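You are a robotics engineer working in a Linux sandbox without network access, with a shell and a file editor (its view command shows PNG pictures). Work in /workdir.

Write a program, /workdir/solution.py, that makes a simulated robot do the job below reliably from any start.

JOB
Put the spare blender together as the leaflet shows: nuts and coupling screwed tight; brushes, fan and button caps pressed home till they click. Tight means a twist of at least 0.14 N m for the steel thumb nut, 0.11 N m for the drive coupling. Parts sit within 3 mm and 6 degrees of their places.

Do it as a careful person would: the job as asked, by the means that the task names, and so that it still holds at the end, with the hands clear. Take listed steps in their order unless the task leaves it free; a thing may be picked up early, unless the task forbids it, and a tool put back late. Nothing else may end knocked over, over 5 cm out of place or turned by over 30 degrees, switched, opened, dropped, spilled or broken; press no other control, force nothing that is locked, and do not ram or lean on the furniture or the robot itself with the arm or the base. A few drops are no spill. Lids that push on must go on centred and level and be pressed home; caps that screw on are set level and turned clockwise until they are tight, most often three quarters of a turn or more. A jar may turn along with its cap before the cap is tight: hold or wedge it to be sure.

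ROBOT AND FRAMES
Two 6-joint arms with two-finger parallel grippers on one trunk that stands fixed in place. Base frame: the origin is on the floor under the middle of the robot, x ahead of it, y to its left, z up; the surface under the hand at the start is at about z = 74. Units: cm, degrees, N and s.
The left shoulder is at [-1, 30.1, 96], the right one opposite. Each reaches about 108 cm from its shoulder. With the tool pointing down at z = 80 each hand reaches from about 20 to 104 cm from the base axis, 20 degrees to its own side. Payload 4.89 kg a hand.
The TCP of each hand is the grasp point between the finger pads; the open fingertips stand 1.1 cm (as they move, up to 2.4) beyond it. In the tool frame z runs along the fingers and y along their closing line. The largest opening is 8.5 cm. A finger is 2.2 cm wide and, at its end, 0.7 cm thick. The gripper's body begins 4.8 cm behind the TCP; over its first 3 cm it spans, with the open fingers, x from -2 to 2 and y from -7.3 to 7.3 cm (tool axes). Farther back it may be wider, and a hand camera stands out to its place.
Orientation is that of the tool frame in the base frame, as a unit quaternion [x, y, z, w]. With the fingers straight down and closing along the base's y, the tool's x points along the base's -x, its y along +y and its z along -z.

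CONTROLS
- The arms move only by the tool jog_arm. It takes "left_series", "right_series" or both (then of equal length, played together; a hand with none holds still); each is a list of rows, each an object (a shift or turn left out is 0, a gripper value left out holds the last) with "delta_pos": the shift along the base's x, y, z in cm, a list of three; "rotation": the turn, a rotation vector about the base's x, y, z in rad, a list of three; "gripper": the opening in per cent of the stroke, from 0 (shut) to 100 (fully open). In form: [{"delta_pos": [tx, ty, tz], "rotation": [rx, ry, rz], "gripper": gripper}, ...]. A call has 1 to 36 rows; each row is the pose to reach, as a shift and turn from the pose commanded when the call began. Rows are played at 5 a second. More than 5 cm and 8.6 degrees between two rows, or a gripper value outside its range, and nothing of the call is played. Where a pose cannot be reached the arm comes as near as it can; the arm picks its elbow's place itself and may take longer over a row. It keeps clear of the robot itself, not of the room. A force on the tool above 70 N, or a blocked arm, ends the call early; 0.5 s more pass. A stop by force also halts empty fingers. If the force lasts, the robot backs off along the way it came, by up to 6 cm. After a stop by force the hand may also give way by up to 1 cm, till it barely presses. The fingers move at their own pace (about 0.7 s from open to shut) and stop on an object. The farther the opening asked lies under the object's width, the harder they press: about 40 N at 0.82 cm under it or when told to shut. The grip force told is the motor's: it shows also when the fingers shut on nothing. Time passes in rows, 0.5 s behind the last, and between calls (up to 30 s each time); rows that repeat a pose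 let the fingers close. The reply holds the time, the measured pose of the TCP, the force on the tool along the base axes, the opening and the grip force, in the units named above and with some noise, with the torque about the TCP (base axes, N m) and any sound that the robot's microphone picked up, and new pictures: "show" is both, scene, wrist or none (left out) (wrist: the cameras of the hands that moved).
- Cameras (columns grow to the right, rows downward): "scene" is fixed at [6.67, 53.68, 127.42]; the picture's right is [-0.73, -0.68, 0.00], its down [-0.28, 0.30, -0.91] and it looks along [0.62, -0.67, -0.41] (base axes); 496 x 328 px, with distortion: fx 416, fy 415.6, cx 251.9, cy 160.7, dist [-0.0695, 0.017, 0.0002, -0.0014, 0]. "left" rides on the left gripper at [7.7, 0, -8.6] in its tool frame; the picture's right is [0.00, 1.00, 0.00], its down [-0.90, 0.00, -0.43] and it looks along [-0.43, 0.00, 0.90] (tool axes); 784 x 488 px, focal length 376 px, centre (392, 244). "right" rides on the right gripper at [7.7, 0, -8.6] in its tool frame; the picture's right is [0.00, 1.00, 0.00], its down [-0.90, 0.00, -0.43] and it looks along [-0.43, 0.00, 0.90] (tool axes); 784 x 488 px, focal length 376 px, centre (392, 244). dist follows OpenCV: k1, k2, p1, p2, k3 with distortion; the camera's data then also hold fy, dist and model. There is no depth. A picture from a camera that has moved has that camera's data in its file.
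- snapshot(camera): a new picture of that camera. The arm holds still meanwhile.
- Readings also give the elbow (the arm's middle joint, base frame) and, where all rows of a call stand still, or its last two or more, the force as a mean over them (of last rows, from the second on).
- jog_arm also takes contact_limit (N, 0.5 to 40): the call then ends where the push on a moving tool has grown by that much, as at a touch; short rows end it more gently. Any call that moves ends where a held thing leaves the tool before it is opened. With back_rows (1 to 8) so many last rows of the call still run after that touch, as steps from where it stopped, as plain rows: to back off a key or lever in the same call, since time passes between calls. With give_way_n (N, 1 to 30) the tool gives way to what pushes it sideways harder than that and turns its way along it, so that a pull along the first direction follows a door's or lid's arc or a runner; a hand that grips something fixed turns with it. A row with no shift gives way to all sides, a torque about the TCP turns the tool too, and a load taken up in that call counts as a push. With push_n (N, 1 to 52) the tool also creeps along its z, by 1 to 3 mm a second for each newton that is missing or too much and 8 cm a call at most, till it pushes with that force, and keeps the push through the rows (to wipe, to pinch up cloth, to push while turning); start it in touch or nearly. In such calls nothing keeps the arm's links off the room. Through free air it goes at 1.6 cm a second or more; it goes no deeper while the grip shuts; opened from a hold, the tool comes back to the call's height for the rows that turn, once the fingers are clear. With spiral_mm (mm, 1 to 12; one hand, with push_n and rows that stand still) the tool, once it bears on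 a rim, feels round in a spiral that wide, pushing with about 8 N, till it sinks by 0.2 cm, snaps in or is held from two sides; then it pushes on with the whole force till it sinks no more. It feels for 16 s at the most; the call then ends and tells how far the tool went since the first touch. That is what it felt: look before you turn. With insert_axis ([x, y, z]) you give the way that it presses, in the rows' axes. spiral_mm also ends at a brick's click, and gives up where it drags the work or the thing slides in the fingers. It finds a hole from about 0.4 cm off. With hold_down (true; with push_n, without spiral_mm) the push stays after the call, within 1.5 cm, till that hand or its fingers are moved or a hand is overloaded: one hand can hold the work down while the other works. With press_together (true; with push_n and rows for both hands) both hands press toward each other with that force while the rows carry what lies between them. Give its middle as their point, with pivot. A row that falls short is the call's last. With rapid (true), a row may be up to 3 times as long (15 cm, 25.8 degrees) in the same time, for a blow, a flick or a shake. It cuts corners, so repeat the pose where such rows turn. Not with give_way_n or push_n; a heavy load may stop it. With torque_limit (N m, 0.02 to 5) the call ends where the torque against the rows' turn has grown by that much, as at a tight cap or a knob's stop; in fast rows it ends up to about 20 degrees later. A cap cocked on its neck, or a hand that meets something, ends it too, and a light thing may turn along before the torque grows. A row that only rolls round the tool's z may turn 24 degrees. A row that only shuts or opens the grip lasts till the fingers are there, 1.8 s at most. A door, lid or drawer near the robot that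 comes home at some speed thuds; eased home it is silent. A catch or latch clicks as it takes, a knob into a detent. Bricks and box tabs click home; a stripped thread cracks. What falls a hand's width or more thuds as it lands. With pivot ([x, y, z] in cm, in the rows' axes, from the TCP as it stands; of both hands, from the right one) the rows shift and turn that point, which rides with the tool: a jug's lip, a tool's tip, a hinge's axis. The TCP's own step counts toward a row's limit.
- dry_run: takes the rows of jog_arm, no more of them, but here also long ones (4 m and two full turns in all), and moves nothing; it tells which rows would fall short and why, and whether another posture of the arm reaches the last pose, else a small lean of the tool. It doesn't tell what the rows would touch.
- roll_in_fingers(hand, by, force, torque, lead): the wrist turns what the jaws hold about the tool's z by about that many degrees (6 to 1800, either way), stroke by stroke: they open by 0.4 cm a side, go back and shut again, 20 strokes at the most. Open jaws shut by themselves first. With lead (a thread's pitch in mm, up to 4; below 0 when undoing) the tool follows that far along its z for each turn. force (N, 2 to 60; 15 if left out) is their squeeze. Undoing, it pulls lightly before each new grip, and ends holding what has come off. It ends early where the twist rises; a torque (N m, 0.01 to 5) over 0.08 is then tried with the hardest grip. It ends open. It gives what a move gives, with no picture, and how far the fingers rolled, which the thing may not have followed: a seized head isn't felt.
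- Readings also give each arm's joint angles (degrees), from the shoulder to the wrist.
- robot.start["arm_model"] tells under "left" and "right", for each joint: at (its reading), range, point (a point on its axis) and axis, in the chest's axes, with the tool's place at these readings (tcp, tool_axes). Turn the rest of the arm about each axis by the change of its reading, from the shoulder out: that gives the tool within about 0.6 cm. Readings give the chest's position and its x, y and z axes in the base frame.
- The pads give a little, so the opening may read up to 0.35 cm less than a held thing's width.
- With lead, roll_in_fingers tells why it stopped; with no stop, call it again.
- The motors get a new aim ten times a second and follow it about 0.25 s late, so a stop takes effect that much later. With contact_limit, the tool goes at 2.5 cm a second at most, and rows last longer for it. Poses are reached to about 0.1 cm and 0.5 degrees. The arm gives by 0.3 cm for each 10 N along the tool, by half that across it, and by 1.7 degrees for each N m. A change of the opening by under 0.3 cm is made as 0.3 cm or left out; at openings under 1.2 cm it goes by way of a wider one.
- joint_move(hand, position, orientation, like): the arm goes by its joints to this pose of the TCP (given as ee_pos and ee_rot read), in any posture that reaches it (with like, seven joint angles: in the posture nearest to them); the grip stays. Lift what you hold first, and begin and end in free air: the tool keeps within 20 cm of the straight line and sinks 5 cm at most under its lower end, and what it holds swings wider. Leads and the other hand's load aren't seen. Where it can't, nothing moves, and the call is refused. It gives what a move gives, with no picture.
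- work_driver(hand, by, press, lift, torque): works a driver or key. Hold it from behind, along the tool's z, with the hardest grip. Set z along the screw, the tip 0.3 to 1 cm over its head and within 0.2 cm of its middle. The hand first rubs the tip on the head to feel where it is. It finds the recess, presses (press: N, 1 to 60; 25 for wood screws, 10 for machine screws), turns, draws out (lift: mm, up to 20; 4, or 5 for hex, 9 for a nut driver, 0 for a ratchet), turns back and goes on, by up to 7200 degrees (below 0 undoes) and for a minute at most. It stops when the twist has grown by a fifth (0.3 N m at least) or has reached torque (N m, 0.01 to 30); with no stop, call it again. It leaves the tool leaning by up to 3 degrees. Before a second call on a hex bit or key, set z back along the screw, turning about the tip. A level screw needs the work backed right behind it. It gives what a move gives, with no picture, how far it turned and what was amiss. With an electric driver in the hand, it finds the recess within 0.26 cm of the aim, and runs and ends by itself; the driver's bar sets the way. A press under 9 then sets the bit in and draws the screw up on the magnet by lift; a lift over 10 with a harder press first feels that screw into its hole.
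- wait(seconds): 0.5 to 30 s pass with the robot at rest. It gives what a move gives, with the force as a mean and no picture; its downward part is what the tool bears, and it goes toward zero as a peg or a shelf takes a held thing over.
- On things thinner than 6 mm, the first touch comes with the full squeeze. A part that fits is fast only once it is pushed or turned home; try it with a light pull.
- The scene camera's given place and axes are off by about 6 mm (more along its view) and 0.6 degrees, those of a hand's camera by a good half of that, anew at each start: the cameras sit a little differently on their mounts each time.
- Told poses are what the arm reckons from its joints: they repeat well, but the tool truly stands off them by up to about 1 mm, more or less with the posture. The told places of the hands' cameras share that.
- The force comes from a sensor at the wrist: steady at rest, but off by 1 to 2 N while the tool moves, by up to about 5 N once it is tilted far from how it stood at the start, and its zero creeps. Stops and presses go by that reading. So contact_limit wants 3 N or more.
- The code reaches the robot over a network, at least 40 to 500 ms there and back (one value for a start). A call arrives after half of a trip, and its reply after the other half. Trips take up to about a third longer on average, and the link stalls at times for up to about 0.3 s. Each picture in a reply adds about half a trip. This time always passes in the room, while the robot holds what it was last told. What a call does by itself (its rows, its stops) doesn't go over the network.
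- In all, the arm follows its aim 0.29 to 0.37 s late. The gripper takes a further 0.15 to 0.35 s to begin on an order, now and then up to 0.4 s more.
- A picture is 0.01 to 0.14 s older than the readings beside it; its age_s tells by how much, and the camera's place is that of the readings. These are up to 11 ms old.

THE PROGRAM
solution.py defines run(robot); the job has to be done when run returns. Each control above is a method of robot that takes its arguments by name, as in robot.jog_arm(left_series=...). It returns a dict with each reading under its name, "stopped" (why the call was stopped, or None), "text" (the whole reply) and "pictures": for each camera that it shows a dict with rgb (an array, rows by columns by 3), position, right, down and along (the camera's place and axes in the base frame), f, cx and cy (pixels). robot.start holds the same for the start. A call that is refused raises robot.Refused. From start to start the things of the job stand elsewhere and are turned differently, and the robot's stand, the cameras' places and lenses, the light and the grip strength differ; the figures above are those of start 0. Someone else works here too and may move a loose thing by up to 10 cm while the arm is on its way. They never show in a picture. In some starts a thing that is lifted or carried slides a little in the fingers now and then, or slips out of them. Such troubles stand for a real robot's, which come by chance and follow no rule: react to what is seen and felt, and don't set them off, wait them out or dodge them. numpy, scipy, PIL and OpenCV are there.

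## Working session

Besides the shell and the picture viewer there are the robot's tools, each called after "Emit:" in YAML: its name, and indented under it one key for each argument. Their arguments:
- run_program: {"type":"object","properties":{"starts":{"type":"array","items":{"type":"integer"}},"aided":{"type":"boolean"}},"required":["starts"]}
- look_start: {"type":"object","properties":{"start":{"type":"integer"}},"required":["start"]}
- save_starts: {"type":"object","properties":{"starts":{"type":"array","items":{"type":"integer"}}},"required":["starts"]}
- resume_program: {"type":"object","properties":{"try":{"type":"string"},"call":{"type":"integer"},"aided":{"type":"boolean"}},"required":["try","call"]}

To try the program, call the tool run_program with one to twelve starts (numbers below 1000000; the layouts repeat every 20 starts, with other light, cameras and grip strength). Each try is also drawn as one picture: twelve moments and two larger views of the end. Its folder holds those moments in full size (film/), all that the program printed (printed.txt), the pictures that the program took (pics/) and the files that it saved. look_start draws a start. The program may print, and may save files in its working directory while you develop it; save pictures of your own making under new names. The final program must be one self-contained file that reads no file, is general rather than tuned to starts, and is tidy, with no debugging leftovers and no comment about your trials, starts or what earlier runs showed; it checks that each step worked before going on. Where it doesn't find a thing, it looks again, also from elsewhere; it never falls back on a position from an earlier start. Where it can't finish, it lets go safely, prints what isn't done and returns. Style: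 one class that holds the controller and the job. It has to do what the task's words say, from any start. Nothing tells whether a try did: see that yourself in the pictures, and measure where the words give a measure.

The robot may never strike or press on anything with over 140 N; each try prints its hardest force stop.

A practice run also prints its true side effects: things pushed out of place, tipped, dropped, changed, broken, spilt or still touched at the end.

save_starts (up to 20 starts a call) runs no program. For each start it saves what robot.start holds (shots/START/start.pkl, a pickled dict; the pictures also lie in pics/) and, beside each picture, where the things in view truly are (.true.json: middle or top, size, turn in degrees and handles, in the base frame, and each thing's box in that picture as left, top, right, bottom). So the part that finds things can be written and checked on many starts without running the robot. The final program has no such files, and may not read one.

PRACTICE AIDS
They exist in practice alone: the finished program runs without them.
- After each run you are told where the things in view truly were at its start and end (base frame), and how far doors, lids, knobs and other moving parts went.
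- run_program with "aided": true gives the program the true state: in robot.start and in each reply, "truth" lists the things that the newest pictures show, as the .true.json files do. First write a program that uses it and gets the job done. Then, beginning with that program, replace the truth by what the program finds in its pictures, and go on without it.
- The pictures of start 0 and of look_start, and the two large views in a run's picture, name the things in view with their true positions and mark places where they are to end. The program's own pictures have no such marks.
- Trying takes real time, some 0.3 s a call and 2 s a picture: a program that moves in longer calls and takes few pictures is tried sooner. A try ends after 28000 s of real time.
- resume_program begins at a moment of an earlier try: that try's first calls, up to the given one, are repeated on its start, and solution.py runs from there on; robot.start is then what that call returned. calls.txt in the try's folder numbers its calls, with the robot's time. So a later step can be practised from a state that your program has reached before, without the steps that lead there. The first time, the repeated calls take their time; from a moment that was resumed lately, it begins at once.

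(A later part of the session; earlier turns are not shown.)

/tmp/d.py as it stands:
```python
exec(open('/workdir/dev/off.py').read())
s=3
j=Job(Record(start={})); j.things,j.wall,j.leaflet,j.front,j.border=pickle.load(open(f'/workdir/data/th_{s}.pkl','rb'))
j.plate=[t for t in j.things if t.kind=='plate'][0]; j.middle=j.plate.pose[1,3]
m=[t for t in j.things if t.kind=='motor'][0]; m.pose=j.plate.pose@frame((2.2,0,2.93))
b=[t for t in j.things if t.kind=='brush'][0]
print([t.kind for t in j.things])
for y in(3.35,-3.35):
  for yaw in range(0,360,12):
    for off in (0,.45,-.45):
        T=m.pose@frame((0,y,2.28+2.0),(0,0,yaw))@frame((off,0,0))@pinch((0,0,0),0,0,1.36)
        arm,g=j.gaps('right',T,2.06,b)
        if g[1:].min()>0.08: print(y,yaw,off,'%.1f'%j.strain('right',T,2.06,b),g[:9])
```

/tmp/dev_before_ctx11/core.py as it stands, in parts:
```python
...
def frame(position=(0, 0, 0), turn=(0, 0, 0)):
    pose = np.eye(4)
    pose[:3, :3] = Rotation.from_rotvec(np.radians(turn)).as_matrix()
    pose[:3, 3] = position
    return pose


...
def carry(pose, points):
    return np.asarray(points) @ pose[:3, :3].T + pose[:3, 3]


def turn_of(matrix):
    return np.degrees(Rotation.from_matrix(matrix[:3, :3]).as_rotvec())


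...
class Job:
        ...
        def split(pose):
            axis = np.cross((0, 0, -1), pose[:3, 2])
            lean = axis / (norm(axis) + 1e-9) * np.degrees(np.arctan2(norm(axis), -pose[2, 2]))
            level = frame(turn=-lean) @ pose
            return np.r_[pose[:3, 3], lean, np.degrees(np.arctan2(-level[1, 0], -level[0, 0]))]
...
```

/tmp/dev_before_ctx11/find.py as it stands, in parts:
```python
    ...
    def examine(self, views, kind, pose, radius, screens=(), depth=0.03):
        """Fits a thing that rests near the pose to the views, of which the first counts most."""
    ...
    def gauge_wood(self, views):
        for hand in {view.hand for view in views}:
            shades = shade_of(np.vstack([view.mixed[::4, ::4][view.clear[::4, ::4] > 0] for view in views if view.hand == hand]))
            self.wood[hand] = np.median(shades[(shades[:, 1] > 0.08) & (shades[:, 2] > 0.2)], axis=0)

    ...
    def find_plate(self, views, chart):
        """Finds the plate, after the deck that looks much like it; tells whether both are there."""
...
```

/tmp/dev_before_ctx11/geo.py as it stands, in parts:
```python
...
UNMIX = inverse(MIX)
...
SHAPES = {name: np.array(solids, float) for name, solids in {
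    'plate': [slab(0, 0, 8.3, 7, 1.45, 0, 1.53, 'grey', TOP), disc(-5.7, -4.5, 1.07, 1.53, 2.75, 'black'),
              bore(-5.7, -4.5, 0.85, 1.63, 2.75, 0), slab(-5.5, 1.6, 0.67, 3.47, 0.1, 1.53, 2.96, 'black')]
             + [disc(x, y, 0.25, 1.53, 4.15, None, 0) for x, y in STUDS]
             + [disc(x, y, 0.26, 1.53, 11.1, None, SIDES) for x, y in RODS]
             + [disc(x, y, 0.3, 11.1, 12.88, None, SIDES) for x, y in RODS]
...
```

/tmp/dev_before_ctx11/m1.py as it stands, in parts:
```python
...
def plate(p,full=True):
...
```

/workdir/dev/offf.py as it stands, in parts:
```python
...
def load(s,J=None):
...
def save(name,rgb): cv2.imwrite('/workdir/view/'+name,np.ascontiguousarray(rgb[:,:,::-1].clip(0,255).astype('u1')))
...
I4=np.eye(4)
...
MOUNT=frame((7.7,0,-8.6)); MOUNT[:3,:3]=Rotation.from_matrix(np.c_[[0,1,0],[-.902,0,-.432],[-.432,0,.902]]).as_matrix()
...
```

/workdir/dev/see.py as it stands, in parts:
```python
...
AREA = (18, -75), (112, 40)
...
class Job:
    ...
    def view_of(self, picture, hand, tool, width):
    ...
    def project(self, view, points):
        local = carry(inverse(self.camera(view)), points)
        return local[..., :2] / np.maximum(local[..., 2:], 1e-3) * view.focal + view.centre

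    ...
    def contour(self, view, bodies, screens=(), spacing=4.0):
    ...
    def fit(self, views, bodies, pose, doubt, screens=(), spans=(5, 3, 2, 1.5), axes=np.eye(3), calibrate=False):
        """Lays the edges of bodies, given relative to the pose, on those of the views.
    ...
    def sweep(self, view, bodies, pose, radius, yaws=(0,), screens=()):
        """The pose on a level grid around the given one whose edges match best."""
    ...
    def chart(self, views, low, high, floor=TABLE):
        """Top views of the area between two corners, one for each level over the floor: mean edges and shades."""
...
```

Emit:
run_program:
  starts: [73,74,75,76,77,78,79,80]
  aided: false

```text
start 73: the program ran to its end; ended at 2065 s after 838 calls; force stops 0; side effects: none; picture: runs/036_start73/film.png
truly, at the start (base frame, cm): rubber mount middle [49.0, -7.9, 74.7], turned -134.0 degrees; rubber mount middle [63.3, -1.8, 74.7], turned 72.0 degrees; rubber mount middle [78.5, -7.1, 74.7], turned -37.0 degrees; rubber mount middle [76.7, -0.9, 74.7], turned -107.0 degrees; blender motor middle [84.0, -30.9, 79.2], turned 8.0 degrees; circuit board middle [83.8, -6.0, 77.0], turned -80.0 degrees; capacitor middle [71.8, 10.3, 75.6], turned 159.0 degrees; blender housing middle [85.2, 15.4, 78.6], turned -97.0 degrees; blender deck middle [79.0, -44.8, 75.1], turned -84.0 degrees; shaft seal middle [72.5, 19.0, 74.4], turned 66.0 degrees; carbon brush middle [54.0, -6.3, 74.7], turned 125.0 degrees; carbon brush middle [80.9, 1.5, 74.7], turned 135.0 degrees; cooling fan middle [83.2, -19.7, 74.7], turned -75.0 degrees; steel thumb nut middle [61.3, -29.0, 75.0], turned -129.0 degrees; steel thumb nut middle [61.0, -51.1, 75.0],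 turned -132.0 degrees; drive coupling middle [52.9, -30.0, 75.0], turned -95.0 degrees
truly, at the end (base frame, cm): rubber mount middle [73.9, -19.6, 76.3], turned -66.0 degrees; rubber mount middle [68.5, -14.3, 76.3], turned -178.0 degrees; circuit board middle [62.8, -15.4, 78.5], turned -90.0 degrees; blender housing middle [69.0, -17.0, 80.2], turned 90.0 degrees; blender deck middle [69.0, -17.0, 85.9], turned -90.0 degrees; carbon brush middle [71.2, -20.3, 80.8], turned -159.0 degrees; cooling fan middle [71.2, -17.0, 83.3], turned -15.0 degrees; steel thumb nut middle [66.4, -22.5, 86.4], turned 156.0 degrees; steel thumb nut middle [66.4, -11.5, 86.4], turned -170.0 degrees; drive coupling middle [71.2, -17.0, 87.3], turned -23.0 degrees; green button cap middle [63.2, -12.3, 86.1], turned -127.0 degrees; blue button cap middle [63.2, -15.5, 86.1], turned -11.0 degrees; yellow button cap middle [63.3, -18.7, 86.1], turned -66.0 degrees; red button cap middle [63.3, -21.9, 86.1], turned 84.0 degrees; oak stave middle [62.1, 45.3, 78.2], turned -90.0 degrees; oak stave middle [62.1, 40.8, 78.2], turned -90.0 degrees
The blender is put together.

start 74: the program ran to its end; ended at 1596 s after 762 calls; force stops 0; side effects: none; picture: runs/036_start74/film.png
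truly, at the start (base frame, cm): rubber mount middle [56.1, 11.3, 74.7], turned -105.0 degrees; rubber mount middle [34.2, -22.0, 74.7], turned 157.0 degrees; rubber mount middle [40.0, -13.2, 74.7], turned -12.0 degrees; rubber mount middle [59.9, 9.4, 74.7], turned 93.0 degrees; blender motor middle [50.8, -37.8, 79.1], turned 92.0 degrees; circuit board middle [76.3, -14.4, 77.0], turned -79.0 degrees; capacitor middle [73.4, 17.0, 75.6], turned 124.0 degrees; blender housing middle [71.8, 4.4, 78.6], turned 11.0 degrees; blender deck middle [70.5, -53.5, 75.1], turned 90.0 degrees; shaft seal middle [58.0, 4.7, 74.4], turned -77.0 degrees; carbon brush middle [45.9, -0.7, 74.7], turned 77.0 degrees; carbon brush middle [53.8, -6.7, 74.7], turned -53.0 degrees; cooling fan middle [61.0, -37.0, 74.7], turned -30.0 degrees; steel thumb nut middle [71.1, -17.2, 75.0], turned 92.0 degrees; steel thumb nut middle [55.8, -51.1, 75.0], turned 147.0 degrees; drive coupling middle [75.6, -33.1, 75.0], turned 5.0 degrees
truly, at the end (base frame, cm): rubber mount middle [58.4, -19.5, 76.3], turned 109.0 degrees; rubber mount middle [58.3, -24.9, 76.3], turned 111.0 degrees; blender motor middle [60.9, -22.3, 82.1], turned -91.0 degrees; circuit board middle [76.3, -14.4, 77.0], turned -79.0 degrees; capacitor middle [73.4, 17.0, 75.6], turned 124.0 degrees; blender housing middle [71.8, 4.4, 78.6], turned 11.0 degrees; blender deck middle [70.5, -53.5, 75.1], turned 90.0 degrees; shaft seal middle [58.0, 4.7, 74.4], turned -77.0 degrees; carbon brush middle [58.7, -3.2, 76.0], turned 136.0 degrees; carbon brush middle [53.8, -6.7, 74.7], turned -53.0 degrees; cooling fan middle [61.0, -37.0, 74.7], turned -30.0 degrees; steel thumb nut middle [71.1, -17.2, 75.0], turned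 92.0 degrees; steel thumb nut middle [55.8, -51.1, 75.0], turned 147.0 degrees; drive coupling middle [75.6, -33.1, 75.0], turned 5.0 degrees; green button cap middle [50.7, -48.8, 74.6], turned 122.0 degrees; blue button cap middle [29.3, -37.6, 74.6], turned 150.0 degrees
Mishap with the mount: the mount is not in its place.
Mishap with the mount: the mount has slid in the fingers.
Mishap with the mount: the mount has slid in the fingers.
Mishap with the mount: the mount has slid in the fingers.
Mishap with the mount: the mount is not in its place.
Mishap with the mount: the mount is not where it was.
Mishap with the mount: the mount is not where it was.
Mishap with the mount: the mount is not in the fingers.
Mishap with the mount: the mount is not where it was.
Mishap with the motor: the motor is not where it was.
Mishap with the brush: the brush is not where it was.
Mishap with the brush: the brush is not where it was.
Mishap with the brush: the brush is not where it was.
Mishap with the brush: the brush is not where it was.
Mishap with the brush: the brush is not where it was.
Mishap with the brush: the brush is not where it was.
Mishap with the brush: the brush is not where it was.
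Mishap with the brush: the brush is not where it was.
Mishap with the brush: the brush is not where it was.
Mishap with the brush: the brush is not to be seen.
Not finished: the brush could not be put in. Still to be put in: brush, brush, fan, capacitor, board, housing, deck, nut, nut, seal, coupling, green, blue, yellow, red.

start 75: the program ran to its end; ended at 1945 s after 892 calls; force stops 0; side effects: none; picture: runs/036_start75/film.png
truly, at the start (base frame, cm): rubber mount middle [64.4, 12.0, 74.7], turned -100.0 degrees; rubber mount middle [60.4, 12.3, 74.7], turned -76.0 degrees; rubber mount middle [51.5, -13.4, 74.7], turned -3.0 degrees; rubber mount middle [47.2, 14.7, 74.7], turned 10.0 degrees; blender motor middle [55.6, -31.1, 79.2], turned -122.0 degrees; circuit board middle [82.7, -10.0, 77.0], turned -80.0 degrees; capacitor middle [75.3, -7.7, 75.6], turned 33.0 degrees; blender housing middle [76.9, 16.4, 78.6], turned -82.0 degrees; blender deck middle [76.2, -48.8, 75.1], turned 8.0 degrees; shaft seal middle [51.9, -0.5, 74.4], turned -58.0 degrees; carbon brush middle [43.0, 9.8, 74.7], turned -50.0 degrees; carbon brush middle [63.4, -30.9, 74.7], turned -100.0 degrees; cooling fan middle [71.2, -33.3, 74.7], turned -49.0 degrees; steel thumb nut middle [82.7, -35.2, 75.0], turned 153.0 degrees; steel thumb nut middle [79.6, -29.1, 75.0], turned -70.0 degrees; drive coupling middle [78.3, -22.9, 75.0], turned -23.0 degrees
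truly, at the end (base frame, cm): circuit board middle [57.9, -15.4, 78.5], turned -90.0 degrees; blender housing middle [64.0, -17.0, 80.2], turned -90.0 degrees; blender deck middle [64.0, -17.0, 85.9], turned -90.0 degrees; shaft seal middle [66.3, -17.0, 85.8], turned -81.0 degrees; steel thumb nut middle [61.4, -11.5, 86.4], turned 116.0 degrees; steel thumb nut middle [61.4, -22.5, 86.4], turned 30.0 degrees; drive coupling middle [66.2, -17.0, 87.3], turned -107.0 degrees; green button cap middle [58.2, -12.2, 86.1], turned 46.0 degrees; blue button cap middle [58.2, -15.4, 86.1], turned 158.0 degrees; yellow button cap middle [58.2, -18.6, 86.1], turned 57.0 degrees; red button cap middle [58.2, -21.8, 86.1], turned 61.0 degrees; oak stave middle [57.1, 40.8, 78.2], turned -90.0 degrees; oak stave middle [57.1, 36.3, 78.2], turned -90.0 degrees; oak stave middle [57.1, 31.8, 78.2], turned -90.0 degrees; oak stave middle [61.9, 40.8, 78.2], turned -90.0 degrees; oak stave middle [61.9, 36.3, 78.2], turned -90.0 degrees
Mishap with the mount: the mount is not in the fingers.
Mishap with the mount: the mount is not where it was.
The blender is put together.

start 76: the program ran to its end; ended at 2013 s after 959 calls; force stops 0; side effects: none; picture: runs/036_start76/film.png
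truly, at the start (base frame, cm): rubber mount middle [75.3, -8.7, 74.7], turned -169.0 degrees; rubber mount middle [50.7, -12.0, 74.7], turned -1.0 degrees; rubber mount middle [77.8, 4.0, 74.7], turned 54.0 degrees; rubber mount middle [55.4, 0.5, 74.7], turned 59.0 degrees; blender motor middle [76.1, -35.4, 79.2], turned -49.0 degrees; circuit board middle [78.5, -16.9, 77.0], turned -92.0 degrees; capacitor middle [54.1, -5.2, 75.6], turned 106.0 degrees; blender housing middle [79.0, 15.3, 78.6], turned -86.0 degrees; blender deck middle [83.2, -50.6, 75.1], turned 90.0 degrees; shaft seal middle [56.3, 14.6, 74.4], turned -161.0 degrees; carbon brush middle [45.7, -15.1, 74.7], turned 144.0 degrees; carbon brush middle [79.6, -1.3, 74.7], turned 61.0 degrees; cooling fan middle [63.7, -41.0, 74.7], turned 3.0 degrees; steel thumb nut middle [50.7, -38.5, 75.0], turned -119.0 degrees; steel thumb nut middle [63.2, -27.6, 75.0], turned -175.0 degrees; drive coupling middle [50.6, -48.9, 75.0], turned -10.0 degrees
truly, at the end (base frame, cm): rubber mount middle [68.9, -14.3, 76.3], turned -42.0 degrees; circuit board middle [57.8, -15.4, 78.5], turned -90.0 degrees; blender housing middle [64.0, -17.1, 80.2], turned -90.0 degrees; blender deck middle [63.9, -17.1, 85.9], turned -90.0 degrees; shaft seal middle [66.2, -17.0, 85.8], turned -161.0 degrees; carbon brush middle [66.1, -20.4, 80.7], turned -167.0 degrees; steel thumb nut middle [61.4, -22.5, 86.4], turned -86.0 degrees; steel thumb nut middle [61.3, -11.5, 86.4], turned -31.0 degrees; drive coupling middle [66.2, -17.0, 87.3], turned 62.0 degrees; green button cap middle [58.1, -12.3, 86.1], turned 98.0 degrees; blue button cap middle [58.1, -15.5, 86.1], turned 140.0 degrees; yellow button cap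 middle [58.1, -18.7, 86.1], turned 84.0 degrees; red button cap middle [58.1, -21.9, 86.1], turned 116.0 degrees; oak stave middle [57.1, 40.8, 78.2], turned -90.0 degrees; oak stave middle [57.1, 36.3, 78.2], turned -90.0 degrees; oak stave middle [61.9, 45.3, 78.2], turned -90.0 degrees
Mishap with the yellow: the yellow does not go in.
The blender is put together.

start 77: the program ran to its end; ended at 1874 s after 875 calls; force stops 0; side effects: none; picture: runs/036_start77/film.png
truly, at the start (base frame, cm): rubber mount middle [79.6, -5.5, 74.7], turned -4.0 degrees; rubber mount middle [69.7, 23.4, 74.7], turned 148.0 degrees; rubber mount middle [66.7, -2.2, 74.7], turned -37.0 degrees; rubber mount middle [58.0, -35.3, 74.7], turned 79.0 degrees; blender motor middle [89.7, -19.8, 79.1], turned 36.0 degrees; circuit board middle [82.4, 2.8, 77.0], turned -95.0 degrees; capacitor middle [63.3, 9.7, 75.6], turned 51.0 degrees; blender housing middle [98.2, 16.5, 78.6], turned 82.0 degrees; blender deck middle [84.9, -46.5, 75.1], turned -88.0 degrees; shaft seal middle [60.5, 19.2, 74.4], turned 172.0 degrees; carbon brush middle [92.0, -9.8, 74.7], turned 170.0 degrees; carbon brush middle [68.7, 3.2, 74.7], turned -64.0 degrees; cooling fan middle [80.4, -32.8, 74.7], turned -116.0 degrees; steel thumb nut middle [53.7, -18.0, 75.0], turned 72.0 degrees; steel thumb nut middle [69.9, -43.7, 75.0], turned -88.0 degrees; drive coupling middle [65.1, -45.3, 75.0], turned 89.0 degrees
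truly, at the end (base frame, cm): rubber mount middle [73.5, -14.3, 76.3], turned -111.0 degrees; rubber mount middle [73.5, -19.7, 76.3], turned -108.0 degrees; blender motor middle [76.2, -16.9, 82.1], turned 90.0 degrees; circuit board middle [67.8, -15.4, 78.5], turned -90.0 degrees; blender housing middle [74.0, -17.0, 80.2], turned 90.0 degrees; blender deck middle [74.0, -16.9, 85.9], turned -89.0 degrees; shaft seal middle [60.3, 19.4, 74.4], turned 172.0 degrees; carbon brush middle [76.2, -20.2, 80.8], turned 123.0 degrees; steel thumb nut middle [71.4, -22.5, 86.4], turned 79.0 degrees; steel thumb nut middle [71.3, -11.5, 86.4], turned -80.0 degrees; drive coupling middle [65.1, -45.3, 75.0], turned 89.0 degrees; green button cap middle [64.2, -40.0, 74.6], turned -180.0 degrees; blue button cap middle [53.2, -44.8, 74.6], turned 96.0 degrees; yellow button cap middle [51.1, -40.3, 74.6], turned -118.0 degrees; red button cap middle [69.5, -31.7, 74.6], turned 24.0 degrees; oak stave middle [67.1, 45.3, 78.2], turned -90.0 degrees
Mishap with the mount: the right hand was stopped on its way.
Mishap with the mount: the right hand was stopped on its way.
Mishap with the deck: the deck is not in the fingers.
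Mishap with the seal: the seal is not in the fingers.
Mishap with the seal: the seal is not in the fingers.
Mishap with the seal: the seal is not in the fingers.
Mishap with the seal: the seal is not in the fingers.
Mishap with the seal: the seal is not in the fingers.
Mishap with the seal: the seal is not in the fingers.
Mishap with the seal: the seal is not in the fingers.
Mishap with the seal: the seal is not in the fingers.
Mishap with the seal: the seal is not in the fingers.
Mishap with the seal: the seal is not in the fingers.
Not finished: the seal could not be put in. Still to be put in: seal, coupling, green, blue, yellow, red.

start 78: the program ran to its end; ended at 2154 s after 977 calls; force stops 0; side effects: none; picture: runs/036_start78/film.png
truly, at the start (base frame, cm): rubber mount middle [54.5, -1.3, 74.7], turned -52.0 degrees; rubber mount middle [45.7, 0.9, 74.7], turned -123.0 degrees; rubber mount middle [47.4, -14.4, 74.7], turned 180.0 degrees; rubber mount middle [69.0, -6.4, 74.7], turned 147.0 degrees; blender motor middle [72.1, -31.3, 79.1], turned 80.0 degrees; circuit board middle [78.8, -5.9, 77.0], turned -94.0 degrees; capacitor middle [73.6, -6.8, 75.6], turned -59.0 degrees; blender housing middle [81.1, 15.3, 78.6], turned 106.0 degrees; blender deck middle [82.1, -49.4, 75.1], turned -81.0 degrees; shaft seal middle [71.0, 2.8, 74.4], turned 163.0 degrees; carbon brush middle [83.6, 3.3, 74.7], turned -113.0 degrees; carbon brush middle [39.4, -8.4, 74.7], turned -176.0 degrees; cooling fan middle [80.0, -15.2, 74.7], turned -111.0 degrees; steel thumb nut middle [55.8, -46.7, 75.0], turned -154.0 degrees; steel thumb nut middle [78.7, -22.9, 75.0], turned -130.0 degrees; drive coupling middle [46.4, -21.9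, 75.0], turned 133.0 degrees
truly, at the end (base frame, cm): circuit board middle [57.8, -15.4, 78.5], turned -90.0 degrees; blender housing middle [64.0, -17.0, 80.2], turned 90.0 degrees; blender deck middle [64.0, -16.9, 85.9], turned -90.0 degrees; shaft seal middle [66.2, -17.0, 85.8], turned -108.0 degrees; carbon brush middle [66.2, -20.3, 80.7], turned -160.0 degrees; cooling fan middle [66.2, -17.0, 83.3], turned -99.0 degrees; steel thumb nut middle [61.4, -11.5, 86.4], turned 178.0 degrees; steel thumb nut middle [61.4, -22.5, 86.4], turned 115.0 degrees; drive coupling middle [66.2, -17.0, 87.3], turned 49.0 degrees; green button cap middle [58.2, -12.1, 86.1], turned -156.0 degrees; blue button cap middle [58.2, -15.3, 86.2], turned -122.0 degrees; yellow button cap middle [58.2, -18.5, 86.1], turned 95.0 degrees; red button cap middle [58.2, -21.7, 86.1], turned 81.0 degrees; oak stave middle [57.1, 45.3, 78.2], turned -90.0 degrees; oak stave middle [57.1, 40.8, 78.2], turned -90.0 degrees; oak stave middle [57.1, 36.3, 78.2], turned -90.0 degrees
Mishap with the blue: the right hand was stopped on its way.
The blender is put together.

start 79: the program ran to its end; ended at 2096 s after 920 calls; force stops 0; side effects: none; picture: runs/036_start79/film.png
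truly, at the start (base frame, cm): rubber mount middle [49.6, 5.1, 74.7], turned -169.0 degrees; rubber mount middle [51.3, 14.7, 74.7], turned -178.0 degrees; rubber mount middle [53.9, -1.8, 74.7], turned 144.0 degrees; rubber mount middle [60.0, -38.1, 74.7], turned -40.0 degrees; blender motor middle [78.1, -25.6, 79.1], turned 92.0 degrees; circuit board middle [78.1, -8.5, 77.0], turned -109.0 degrees; capacitor middle [56.0, 17.2, 75.6], turned -156.0 degrees; blender housing middle [80.3, 14.9, 78.6], turned -94.0 degrees; blender deck middle [76.0, -46.5, 75.1], turned -79.0 degrees; shaft seal middle [56.0, -7.2, 74.4], turned -85.0 degrees; carbon brush middle [60.8, 12.6, 74.7], turned 131.0 degrees; carbon brush middle [51.1, -17.7, 74.7], turned 96.0 degrees; cooling fan middle [76.7, 2.7, 74.7], turned -179.0 degrees; steel thumb nut middle [45.9, -23.6, 75.0], turned -55.0 degrees; steel thumb nut middle [54.9, -27.9, 75.0], turned -118.0 degrees; drive coupling middle [55.0, -43.6, 75.0], turned 118.0 degrees
truly, at the end (base frame, cm): circuit board middle [57.8, -15.4, 78.5], turned -90.0 degrees; blender housing middle [64.0, -17.0, 80.2], turned -90.0 degrees; blender deck middle [64.0, -17.1, 85.9], turned -90.0 degrees; shaft seal middle [66.3, -17.0, 85.8], turned 47.0 degrees; cooling fan middle [66.2, -17.0, 83.3], turned -155.0 degrees; steel thumb nut middle [61.4, -22.5, 86.4], turned -16.0 degrees; steel thumb nut middle [61.4, -11.5, 86.4], turned 68.0 degrees; drive coupling middle [66.2, -17.0, 87.3], turned -169.0 degrees; green button cap middle [58.2, -12.3, 86.1], turned -25.0 degrees; blue button cap middle [58.2, -15.5, 86.1], turned 60.0 degrees; yellow button cap middle [58.2, -18.7, 86.1], turned 89.0 degrees; red button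 cap middle [58.2, -21.9, 86.1], turned 76.0 degrees; oak stave middle [57.1, 36.2, 78.2], turned -90.0 degrees; oak stave middle [57.1, 31.7, 78.2], turned -90.0 degrees; oak stave middle [61.9, 40.7, 78.2], turned -90.0 degrees; oak stave middle [61.9, 36.2, 78.2], turned -90.0 degrees
Mishap with the board: the board is not in the fingers.
The blender is put together.

start 80: the program ran to its end; ended at 1962 s after 976 calls; force stops 0; side effects: none; picture: runs/036_start80/film.png
truly, at the start (base frame, cm): rubber mount middle [52.2, 6.1, 74.7], turned 128.0 degrees; rubber mount middle [60.0, -18.1, 74.7], turned -147.0 degrees; rubber mount middle [91.3, -19.2, 74.7], turned -19.0 degrees; rubber mount middle [82.5, -3.2, 74.7], turned -116.0 degrees; blender motor middle [84.3, -40.6, 79.2], turned -168.0 degrees; circuit board middle [89.3, -12.0, 77.0], turned -90.0 degrees; capacitor middle [78.7, -6.6, 75.6], turned 156.0 degrees; blender housing middle [86.8, 10.1, 78.6], turned -99.0 degrees; blender deck middle [89.7, -54.8, 75.1], turned -85.0 degrees; shaft seal middle [59.3, -6.1, 74.4], turned 162.0 degrees; carbon brush middle [52.4, -18.1, 74.7], turned -53.0 degrees; carbon brush middle [55.0, -10.7, 74.7], turned -79.0 degrees; cooling fan middle [88.4, -26.6, 74.7], turned -127.0 degrees; steel thumb nut middle [74.9, -51.2, 75.0], turned 3.0 degrees; steel thumb nut middle [83.4, -11.5, 75.0], turned -159.0 degrees; drive coupling middle [51.4, -43.6, 75.0], turned 12.0 degrees
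truly, at the end (base frame, cm): rubber mount middle [78.9, -19.3, 76.3], turned -113.0 degrees; rubber mount middle [78.9, -24.7, 76.3], turned -169.0 degrees; circuit board middle [67.8, -20.4, 78.5], turned -90.0 degrees; capacitor middle [68.2, -26.5, 77.2], turned 168.0 degrees; blender housing middle [73.9, -22.0, 80.2], turned 90.0 degrees; blender deck middle [74.0, -22.1, 85.9], turned -90.0 degrees; cooling fan middle [76.2, -22.0, 83.3], turned -68.0 degrees; steel thumb nut middle [71.3, -16.5, 86.4], turned 37.0 degrees; steel thumb nut middle [71.3, -27.5, 86.4], turned -59.0 degrees; drive coupling middle [76.2, -22.0, 87.3], turned 36.0 degrees; green button cap middle [68.2, -17.2, 86.1], turned 76.0 degrees; blue button cap middle [68.2, -20.4, 86.1], turned -164.0 degrees; yellow button cap middle [68.2, -23.6, 86.1], turned -124.0 degrees; red button cap middle [68.1, -26.8, 86.1], turned 143.0 degrees; oak stave middle [67.1, 40.3, 78.2], turned -90.0 degrees; oak stave middle [67.1, 35.8, 78.2], turned -90.0 degrees
Mishap with the board: the board has slid in the fingers.
Mishap with the red: the red is not where it was.
The blender is put together.
```

```bash
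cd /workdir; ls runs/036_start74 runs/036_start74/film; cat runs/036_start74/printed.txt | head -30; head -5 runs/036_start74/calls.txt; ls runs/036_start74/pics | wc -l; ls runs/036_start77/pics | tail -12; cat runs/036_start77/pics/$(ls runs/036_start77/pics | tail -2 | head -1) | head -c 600
```

```text
runs/036_start74:
calls.txt
film
film.png
pics
printed.txt
solution.py

runs/036_start74/film:
00_0s.png
01_34s.png
02_99s.png
03_165s.png
04_240s.png
05_379s.png
06_532s.png
07_829s.png
08_971s.png
09_1140s.png
10_1427s.png
11_1596s.png
Mishap with the mount: the mount is not in its place.
Mishap with the mount: the mount has slid in the fingers.
Mishap with the mount: the mount has slid in the fingers.
Mishap with the mount: the mount has slid in the fingers.
Mishap with the mount: the mount is not in its place.
Mishap with the mount: the mount is not where it was.
Mishap with the mount: the mount is not where it was.
Mishap with the mount: the mount is not in the fingers.
Mishap with the mount: the mount is not where it was.
Mishap with the motor: the motor is not where it was.
Mishap with the brush: the brush is not where it was.
Mishap with the brush: the brush is not where it was.
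Mishap with the brush: the brush is not where it was.
Mishap with the brush: the brush is not where it was.
Mishap with the brush: the brush is not where it was.
Mishap with the brush: the brush is not where it was.
Mishap with the brush: the brush is not where it was.
Mishap with the brush: the brush is not where it was.
Mishap with the brush: the brush is not where it was.
Mishap with the brush: the brush is not to be seen.
Not finished: the brush could not be put in. Still to be put in: brush, brush, fan, capacitor, board, housing, deck, nut, nut, seal, coupling, green, blue, yellow, red.
1 1.7 s jog_arm
2 4.2 s jog_arm
3 4.3 s snapshot
4 5.9 s jog_arm
5 6.0 s snapshot
486
894_right.json
894_right.png
896_right.json
896_right.png
904_right.json
904_right.png
906_right.json
906_right.png
919_right.json
919_right.png
921_right.json
921_right.png
{"position": [56.5, 12.8, 90.13], "right": [-0.8687, 0.4952, -0.0012], "down": [0.4457, 0.7828, 0.4341], "along": [0.216, 0.3766, -0.9009], "f": 376.2, "cx": 392.0, "cy": 244.0, "age_s": 0.112}
```

View /workdir/runs/036_start74/film.png

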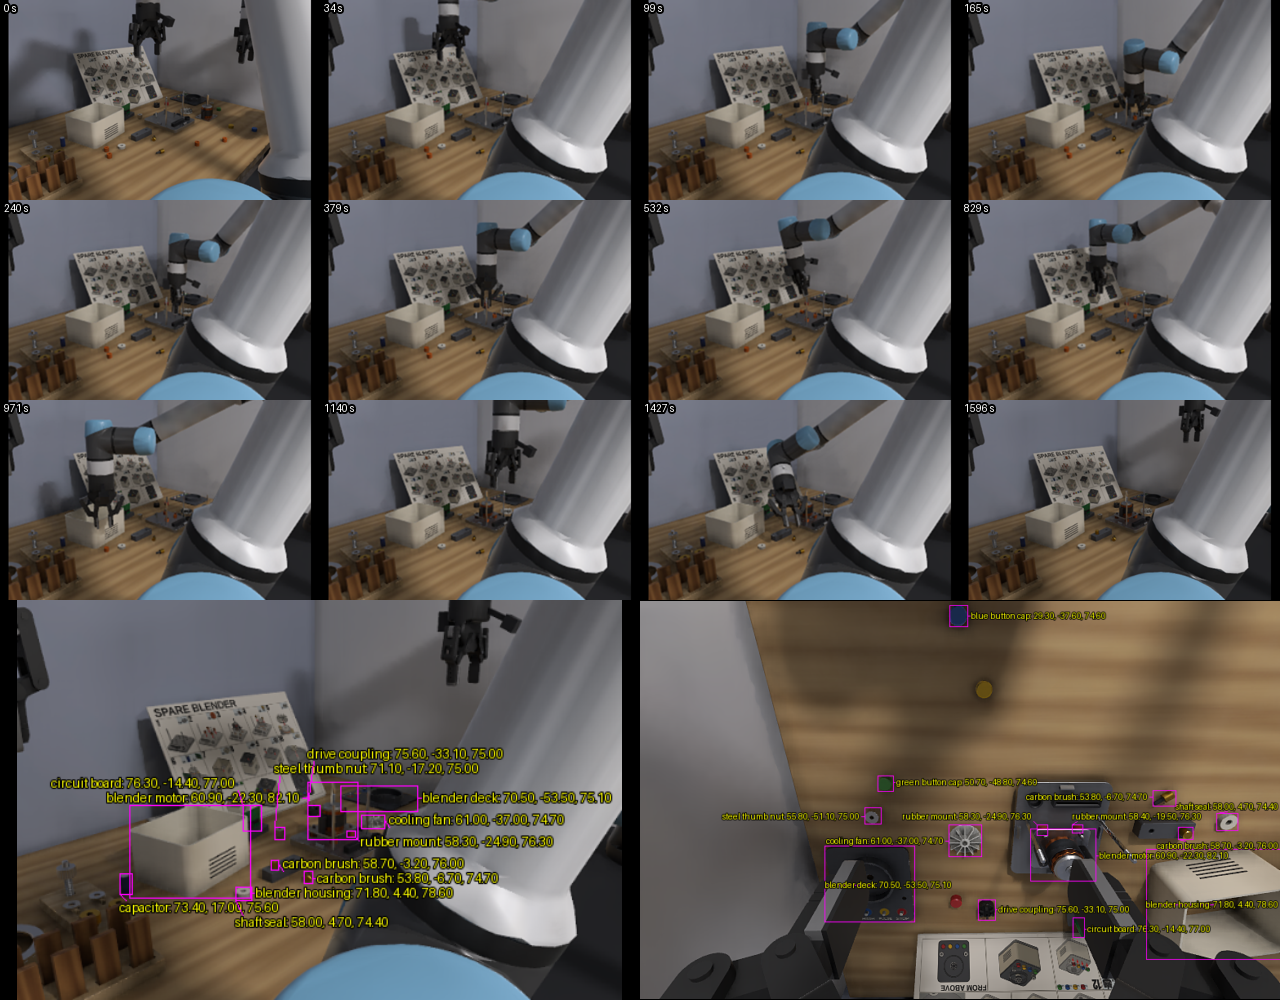

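```bash
cd /workdir && cat >> dev/offf.py <<'E'

def files(run): return sorted([f for f in glob.glob(f'/workdir/runs/{run}/pics/*.png') if not f.split('/')[-1].startswith('000')],key=lambda f:int(f.split('/')[-1].split('_')[0]))
def fview(j,f,width=8.5):
    p=json.load(open(f[:-3]+'json')); p['rgb']=cv2.imread(f)[:,:,::-1]
    cam=frame(p['position']); cam[:3,:3]=Rotation.from_matrix(np.c_[p['right'],p['down'],p['along']]).as_matrix()
    tool=cam@inverse(MOUNT); v=j.view_of(p,'left' if 'left' in f.split('/')[-1] else 'right',tool,width); v.tool=tool; v.name=f.split('/')[-1]; return v
def overlay(j,view,bodies,zoom=1):
    im=cv2.resize((view.mixed@UNMIX).clip(0,255).astype('u1'),None,fx=zoom,fy=zoom,interpolation=cv2.INTER_CUBIC)
    if bodies:
        p,w=j.contour(view,bodies)
        for u in np.round((j.project(view,p)+.5)*zoom-.5).astype(int): cv2.circle(im,(int(u[0]),int(u[1])),max(zoom-1,0),(0,255,0),-1)
    return im
def survey(run,verbose=True):
    j=Job(Record(start={})); vs=[fview(j,f) for f in files(run)[:27]]
    n=next(i for i,v in enumerate(vs) if v.tool[2,3]<99); sv=vs[:n]
    j.gauge_wood(sv); j.find_plate(sv,j.chart(sv,*AREA)); j.plate.seat=True
    cv=[v for v in vs[n:n+5] if norm(carry(v.tool,(0,0,19))-j.plate.pose[:3,3]-(0,0,1.5))<1.2]
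    return j,sv,cv
E
cat > /tmp/c1.py <<'E'
exec(open('/workdir/dev/offf.py').read())
for run in sys.argv[1:]:
    j,sv,cv=survey(run); body=[(SHAPES['plate'],I4)]; p0=j.plate.pose
    pose=j.sweep(cv[0],body,j.plate.pose,1.5)
    f=j.fit(cv,body,pose,(1,1,.5,.05,.05,5),spans=(12,8,6,4,3,2,1.5),calibrate=True); e=j.mount_error['right']
    print(run,len(sv),len(cv),'survey',p0[:3,3],'sweep',pose[:3,3],'fit',f.pose[:3,3],'match %.2f'%f.match,'err',e[:3,3],turn_of(e),flush=True)
    if run.endswith('74'): save('a.png',np.vstack([np.hstack([overlay(j,v,[(SHAPES['plate'],f.pose)]) for v in (cv+cv)[k:k+2]]) for k in (0,2)]))
E
python3 /tmp/c1.py 036_start74 036_start73 036_start75 036_start76 > /tmp/o1.txt & python3 /tmp/c1.py 036_start77 036_start78 036_start79 036_start80; wait; cat /tmp/o1.txt
```

```text
036_start77 18 5 survey [ 74.47 -16.53  74.02] sweep [ 74.31 -17.33  74.02] fit [ 74.01 -16.92  74.01] match 0.78 err [-0.18 -0.39  0.48] [ 0.34 -0.07 -0.01]
036_start78 18 5 survey [ 63.54 -17.13  74.04] sweep [ 63.86 -16.65  74.04] fit [ 63.98 -17.04  74.02] match 0.74 err [-0.05  0.14  0.42] [-0.34  0.28 -0.  ]
036_start79 18 5 survey [ 63.67 -16.74  74.01] sweep [ 63.99 -16.74  74.01] fit [ 63.93 -16.95  73.88] match 0.80 err [-0.25  0.08  0.4 ] [-0.17  0.06  0.51]
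036_start80 18 5 survey [ 74.01 -21.38  74.03] sweep [ 74.65 -22.02  74.03] fit [ 74.03 -22.03  74.12] match 0.78 err [-0.42 -0.17 -0.04] [-0.33 -0.32 -0.01]
036_start74 18 5 survey [ 59.74 -21.62  73.97] sweep [ 59.57 -22.58  73.97] fit [ 59.35 -22.18  74.07] match 0.46 err [-0.03 -0.04 -0.72] [ 0.44 -0.16  0.1 ]
036_start73 18 5 survey [ 69.23 -16.82  74.01] sweep [ 69.23 -17.3   74.01] fit [ 68.96 -17.    73.91] match 0.77 err [-0.08 -0.23 -0.05] [ 0.08 -0.16 -0.08]
036_start75 18 5 survey [ 63.92 -16.84  74.06] sweep [ 63.92 -17.    74.06] fit [ 63.9  -16.94  73.94] match 0.79 err [ 0.16 -0.16  0.11] [-0.06 -0.3  -0.14]
036_start76 18 5 survey [ 64.14 -17.04  73.91] sweep [ 64.14 -17.2   73.91] fit [ 63.99 -17.1   74.01] match 0.80 err [-0.04  0.06 -0.47] [-0.   -0.15 -0.24]
```

View /workdir/view/a.png

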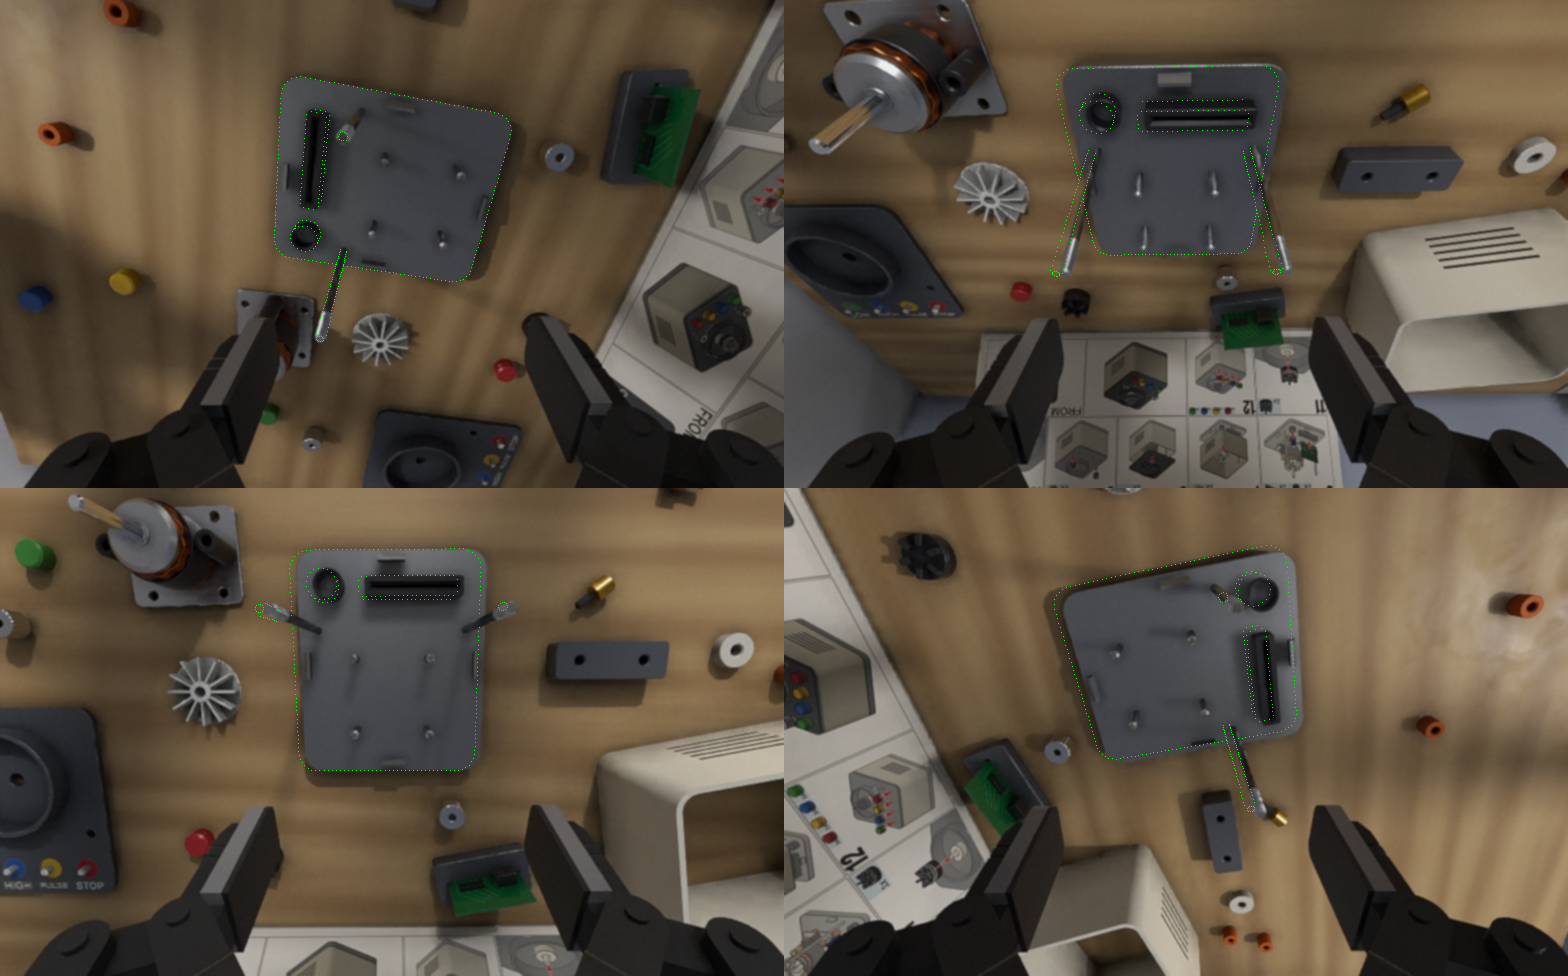

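```bash
cd /workdir && cat > /tmp/c2.py <<'E'
exec(open('/workdir/dev/offf.py').read())
j,sv,cv=survey('036_start77'); body=[(SHAPES['plate'],I4)]
f=j.fit(cv,body,j.sweep(cv[0],body,j.plate.pose,1.5),(1,1,.5,.05,.05,5),spans=(12,8,6,4,3,2,1.5),calibrate=True)
fs=files('036_start77'); vs=[fview(j,f,4) for f in fs[-22:]]
for v in vs: print(v.name,v.tool[:3,3],v.tool[:3,2],v.tool[:3,1])
ims=[]
for k in (0,2,20):
    pair=vs[k:k+2][::-1]; s=j.examine(pair,'seal',frame((60.4,19.3,74)),1,[],.15); print(s.pose[:3,3],s.match,s.paint)
    ims.append(np.hstack([overlay(j,v,[(SHAPES['seal'],s.pose)]) for v in pair]))
save('a.png',np.vstack(ims[::2]))
E
python3 /tmp/c2.py; tail -42 runs/036_start77/calls.txt | tr '\n' ';'; grep -h -A1 "^seen seal" runs/03[34]_*/log.txt | grep grip | cut -c1-140
```

```text
785_right.png [ 71.29 -11.43  93.52] [ 0.01 -0.   -1.  ] [0.21 0.98 0.  ]
787_right.png [ 71.39 -11.54  96.6 ] [ 0.01  0.01 -1.  ] [-0.84  0.53  0.  ]
789_right.png [60.55 19.43 84.57] [ 0. -0. -1.] [-0.77 -0.64  0.  ]
791_right.png [60.45 19.38 81.55] [-0. -0. -1.] [-0.87  0.5  -0.  ]
798_right.png [60.51 19.39 84.42] [ 0.  0. -1.] [-0.77 -0.64 -0.  ]
800_right.png [60.48 19.46 81.56] [ 0.  0. -1.] [-0.86  0.5   0.  ]
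807_right.png [60.49 19.43 84.49] [-0. -0. -1.] [-0.77 -0.64  0.  ]
809_right.png [60.49 19.45 81.53] [-0. -0. -1.] [-0.87  0.5   0.  ]
823_right.png [60.44 19.46 84.55] [ 0. -0. -1.] [-0.77 -0.64  0.  ]
825_right.png [60.43 19.44 81.51] [ 0. -0. -1.] [-0.87  0.5  -0.  ]
844_right.png [60.38 19.46 84.53] [ 0. -0. -1.] [-0.76 -0.64 -0.  ]
846_right.png [60.34 19.44 81.58] [ 0. -0. -1.] [-0.87  0.5  -0.  ]
854_right.png [60.4  19.43 84.51] [-0. -0. -1.] [-0.76 -0.65  0.  ]
856_right.png [60.41 19.41 81.47] [ 0.  0. -1.] [-0.87  0.5  -0.  ]
872_right.png [60.43 19.45 84.51] [ 0. -0. -1.] [-0.76 -0.64 -0.  ]
875_right.png [60.34 19.41 81.54] [ 0.  0. -1.] [-0.86  0.5  -0.  ]
894_right.png [60.35 19.43 84.5 ] [-0. -0. -1.] [-0.77 -0.64  0.  ]
896_right.png [60.41 19.45 81.55] [ 0.  0. -1.] [-0.87  0.5  -0.  ]
904_right.png [60.42 19.49 84.48] [ 0.  0. -1.] [-0.77 -0.64 -0.  ]
906_right.png [60.38 19.46 81.53] [-0. -0. -1.] [-0.87  0.5   0.  ]
919_right.png [60.34 19.51 84.45] [ 0. -0. -1.] [-0.77 -0.64 -0.  ]
921_right.png [60.33 19.5  81.55] [ 0.  0. -1.] [-0.87  0.5  -0.  ]
[60.49 19.36 73.97] 0.8210093858796899 0.5367667711370393
[60.49 19.35 73.96] 0.8284176258461537 0.7859734232249778
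[60.36 19.5  73.97] 0.845556180801185 0.7809027976325958
834 1799.7 s snapshot;835 1801.2 s jog_arm;836 1802.4 s jog_arm;837 1804.5 s jog_arm;838 1807.2 s jog_arm;839 1809.1 s jog_arm;840 1810.7 s jog_arm;841 1814.9 s jog_arm;842 1815.1 s snapshot;843 1819.3 s jog_arm;844 1819.5 s snapshot;845 1821.0 s jog_arm;846 1822.2 s jog_arm;847 1823.5 s jog_arm;848 1824.7 s jog_arm;849 1825.9 s jog_arm;850 1827.2 s jog_arm;851 1828.4 s jog_arm;852 1830.5 s jog_arm;853 1833.2 s jog_arm;854 1835.0 s jog_arm;855 1836.7 s jog_arm;856 1840.9 s jog_arm;857 1841.0 s snapshot;858 1845.2 s jog_arm;859 1845.4 s snapshot;860 1846.9 s jog_arm;861 1848.1 s jog_arm;862 1849.3 s jog_arm;863 1850.6 s jog_arm;864 1851.8 s jog_arm;865 1853.9 s jog_arm;866 1855.1 s jog_arm;867 1856.3 s jog_arm;868 1857.6 s jog_arm;869 1858.8 s jog_arm;870 1860.1 s jog_arm;871 1861.3 s jog_arm;872 1863.8 s jog_arm;873 1865.7 s jog_arm;874 1867.3 s jog_arm;875 1873.5 s jog_arm;   grip #591 p [0.   0.02 0.06] F [-1.6 -0.1  0.6] T [-0.01, -0.26, -0.03] w 2.16 g 21.4
   grip #604 p [0.01 0.01 0.01] F [-0.6 -0.2  0.7] T [-0.02, -0.1, 0.01] w 2.24 g 26.0
   grip #654 p [ 0.   -0.02 -0.01] F [-0.7  0.5  0.7] T [-0.06, -0.1, 0.02] w 2.29 g 21.3
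   grip #583 p [ 0.02 -0.    0.06] F [-1.   0.2  2.5] T [-0.07, -0.14, 0.0] w 2.29 g 23.9
   grip #613 p [ 0.02 -0.03 -0.03] F [-0.2  0.2  1.4] T [-0.01, 0.04, 0.02] w 2.31 g 17.7
   grip #629 p [-0.02 -0.01 -0.03] F [-0.5  0.5  1.2] T [-0.04, -0.05, 0.06] w 2.27 g 16.8
   grip #617 p [ 0.02  0.01 -0.01] F [0.4 0.5 0.1] T [-0.06, 0.06, 0.02] w 2.25 g 18.9
   grip #663 p [0.03 0.03 0.02] F [-1.4  0.2 -1.4] T [-0.04, -0.21, 0.02] w 2.28 g 17.2
   grip #618 p [-0.01 -0.02  0.02] F [0.5 0.7 1. ] T [-0.08, 0.1, 0.02] w 2.31 g 19.3
   grip #587 p [0.07 0.08 0.02] F [-0.7 -1.1  1.8] T [0.08, -0.04, -0.02] w 2.36 g 20.6
   grip #615 p [0.02 0.   0.02] F [1.5 1.9 0.9] T [-0.24, 0.22, 0.02] w 2.35 g 21.5
   grip #602 p [0.05 0.07 0.09] F [-0.6 -0.3  3.4] T [0.02, -0.02, 0.02] w 2.24 g 21.2
   grip #649 p [ 0.01  0.02 -0.01] F [-0.5 -0.5 -0.2] T [0.1, -0.06, 0.0] w 2.31 g 18.8
   grip #580 p [-0.01  0.01  0.02] F [0.  0.5 0.9] T [-0.05, 0.0, 0.03] w 2.28 g 27.1
   grip #615 p [ 0.01 -0.01  0.04] F [0.1 0.9 0.5] T [-0.11, 0.03, -0.01] w 2.56 g 49.7
   grip #624 p [0.01 0.01 0.07] F [ 0.4 -0.1 -0.5] T [-0.01, 0.05, 0.02] w 2.27 g 24.7
```

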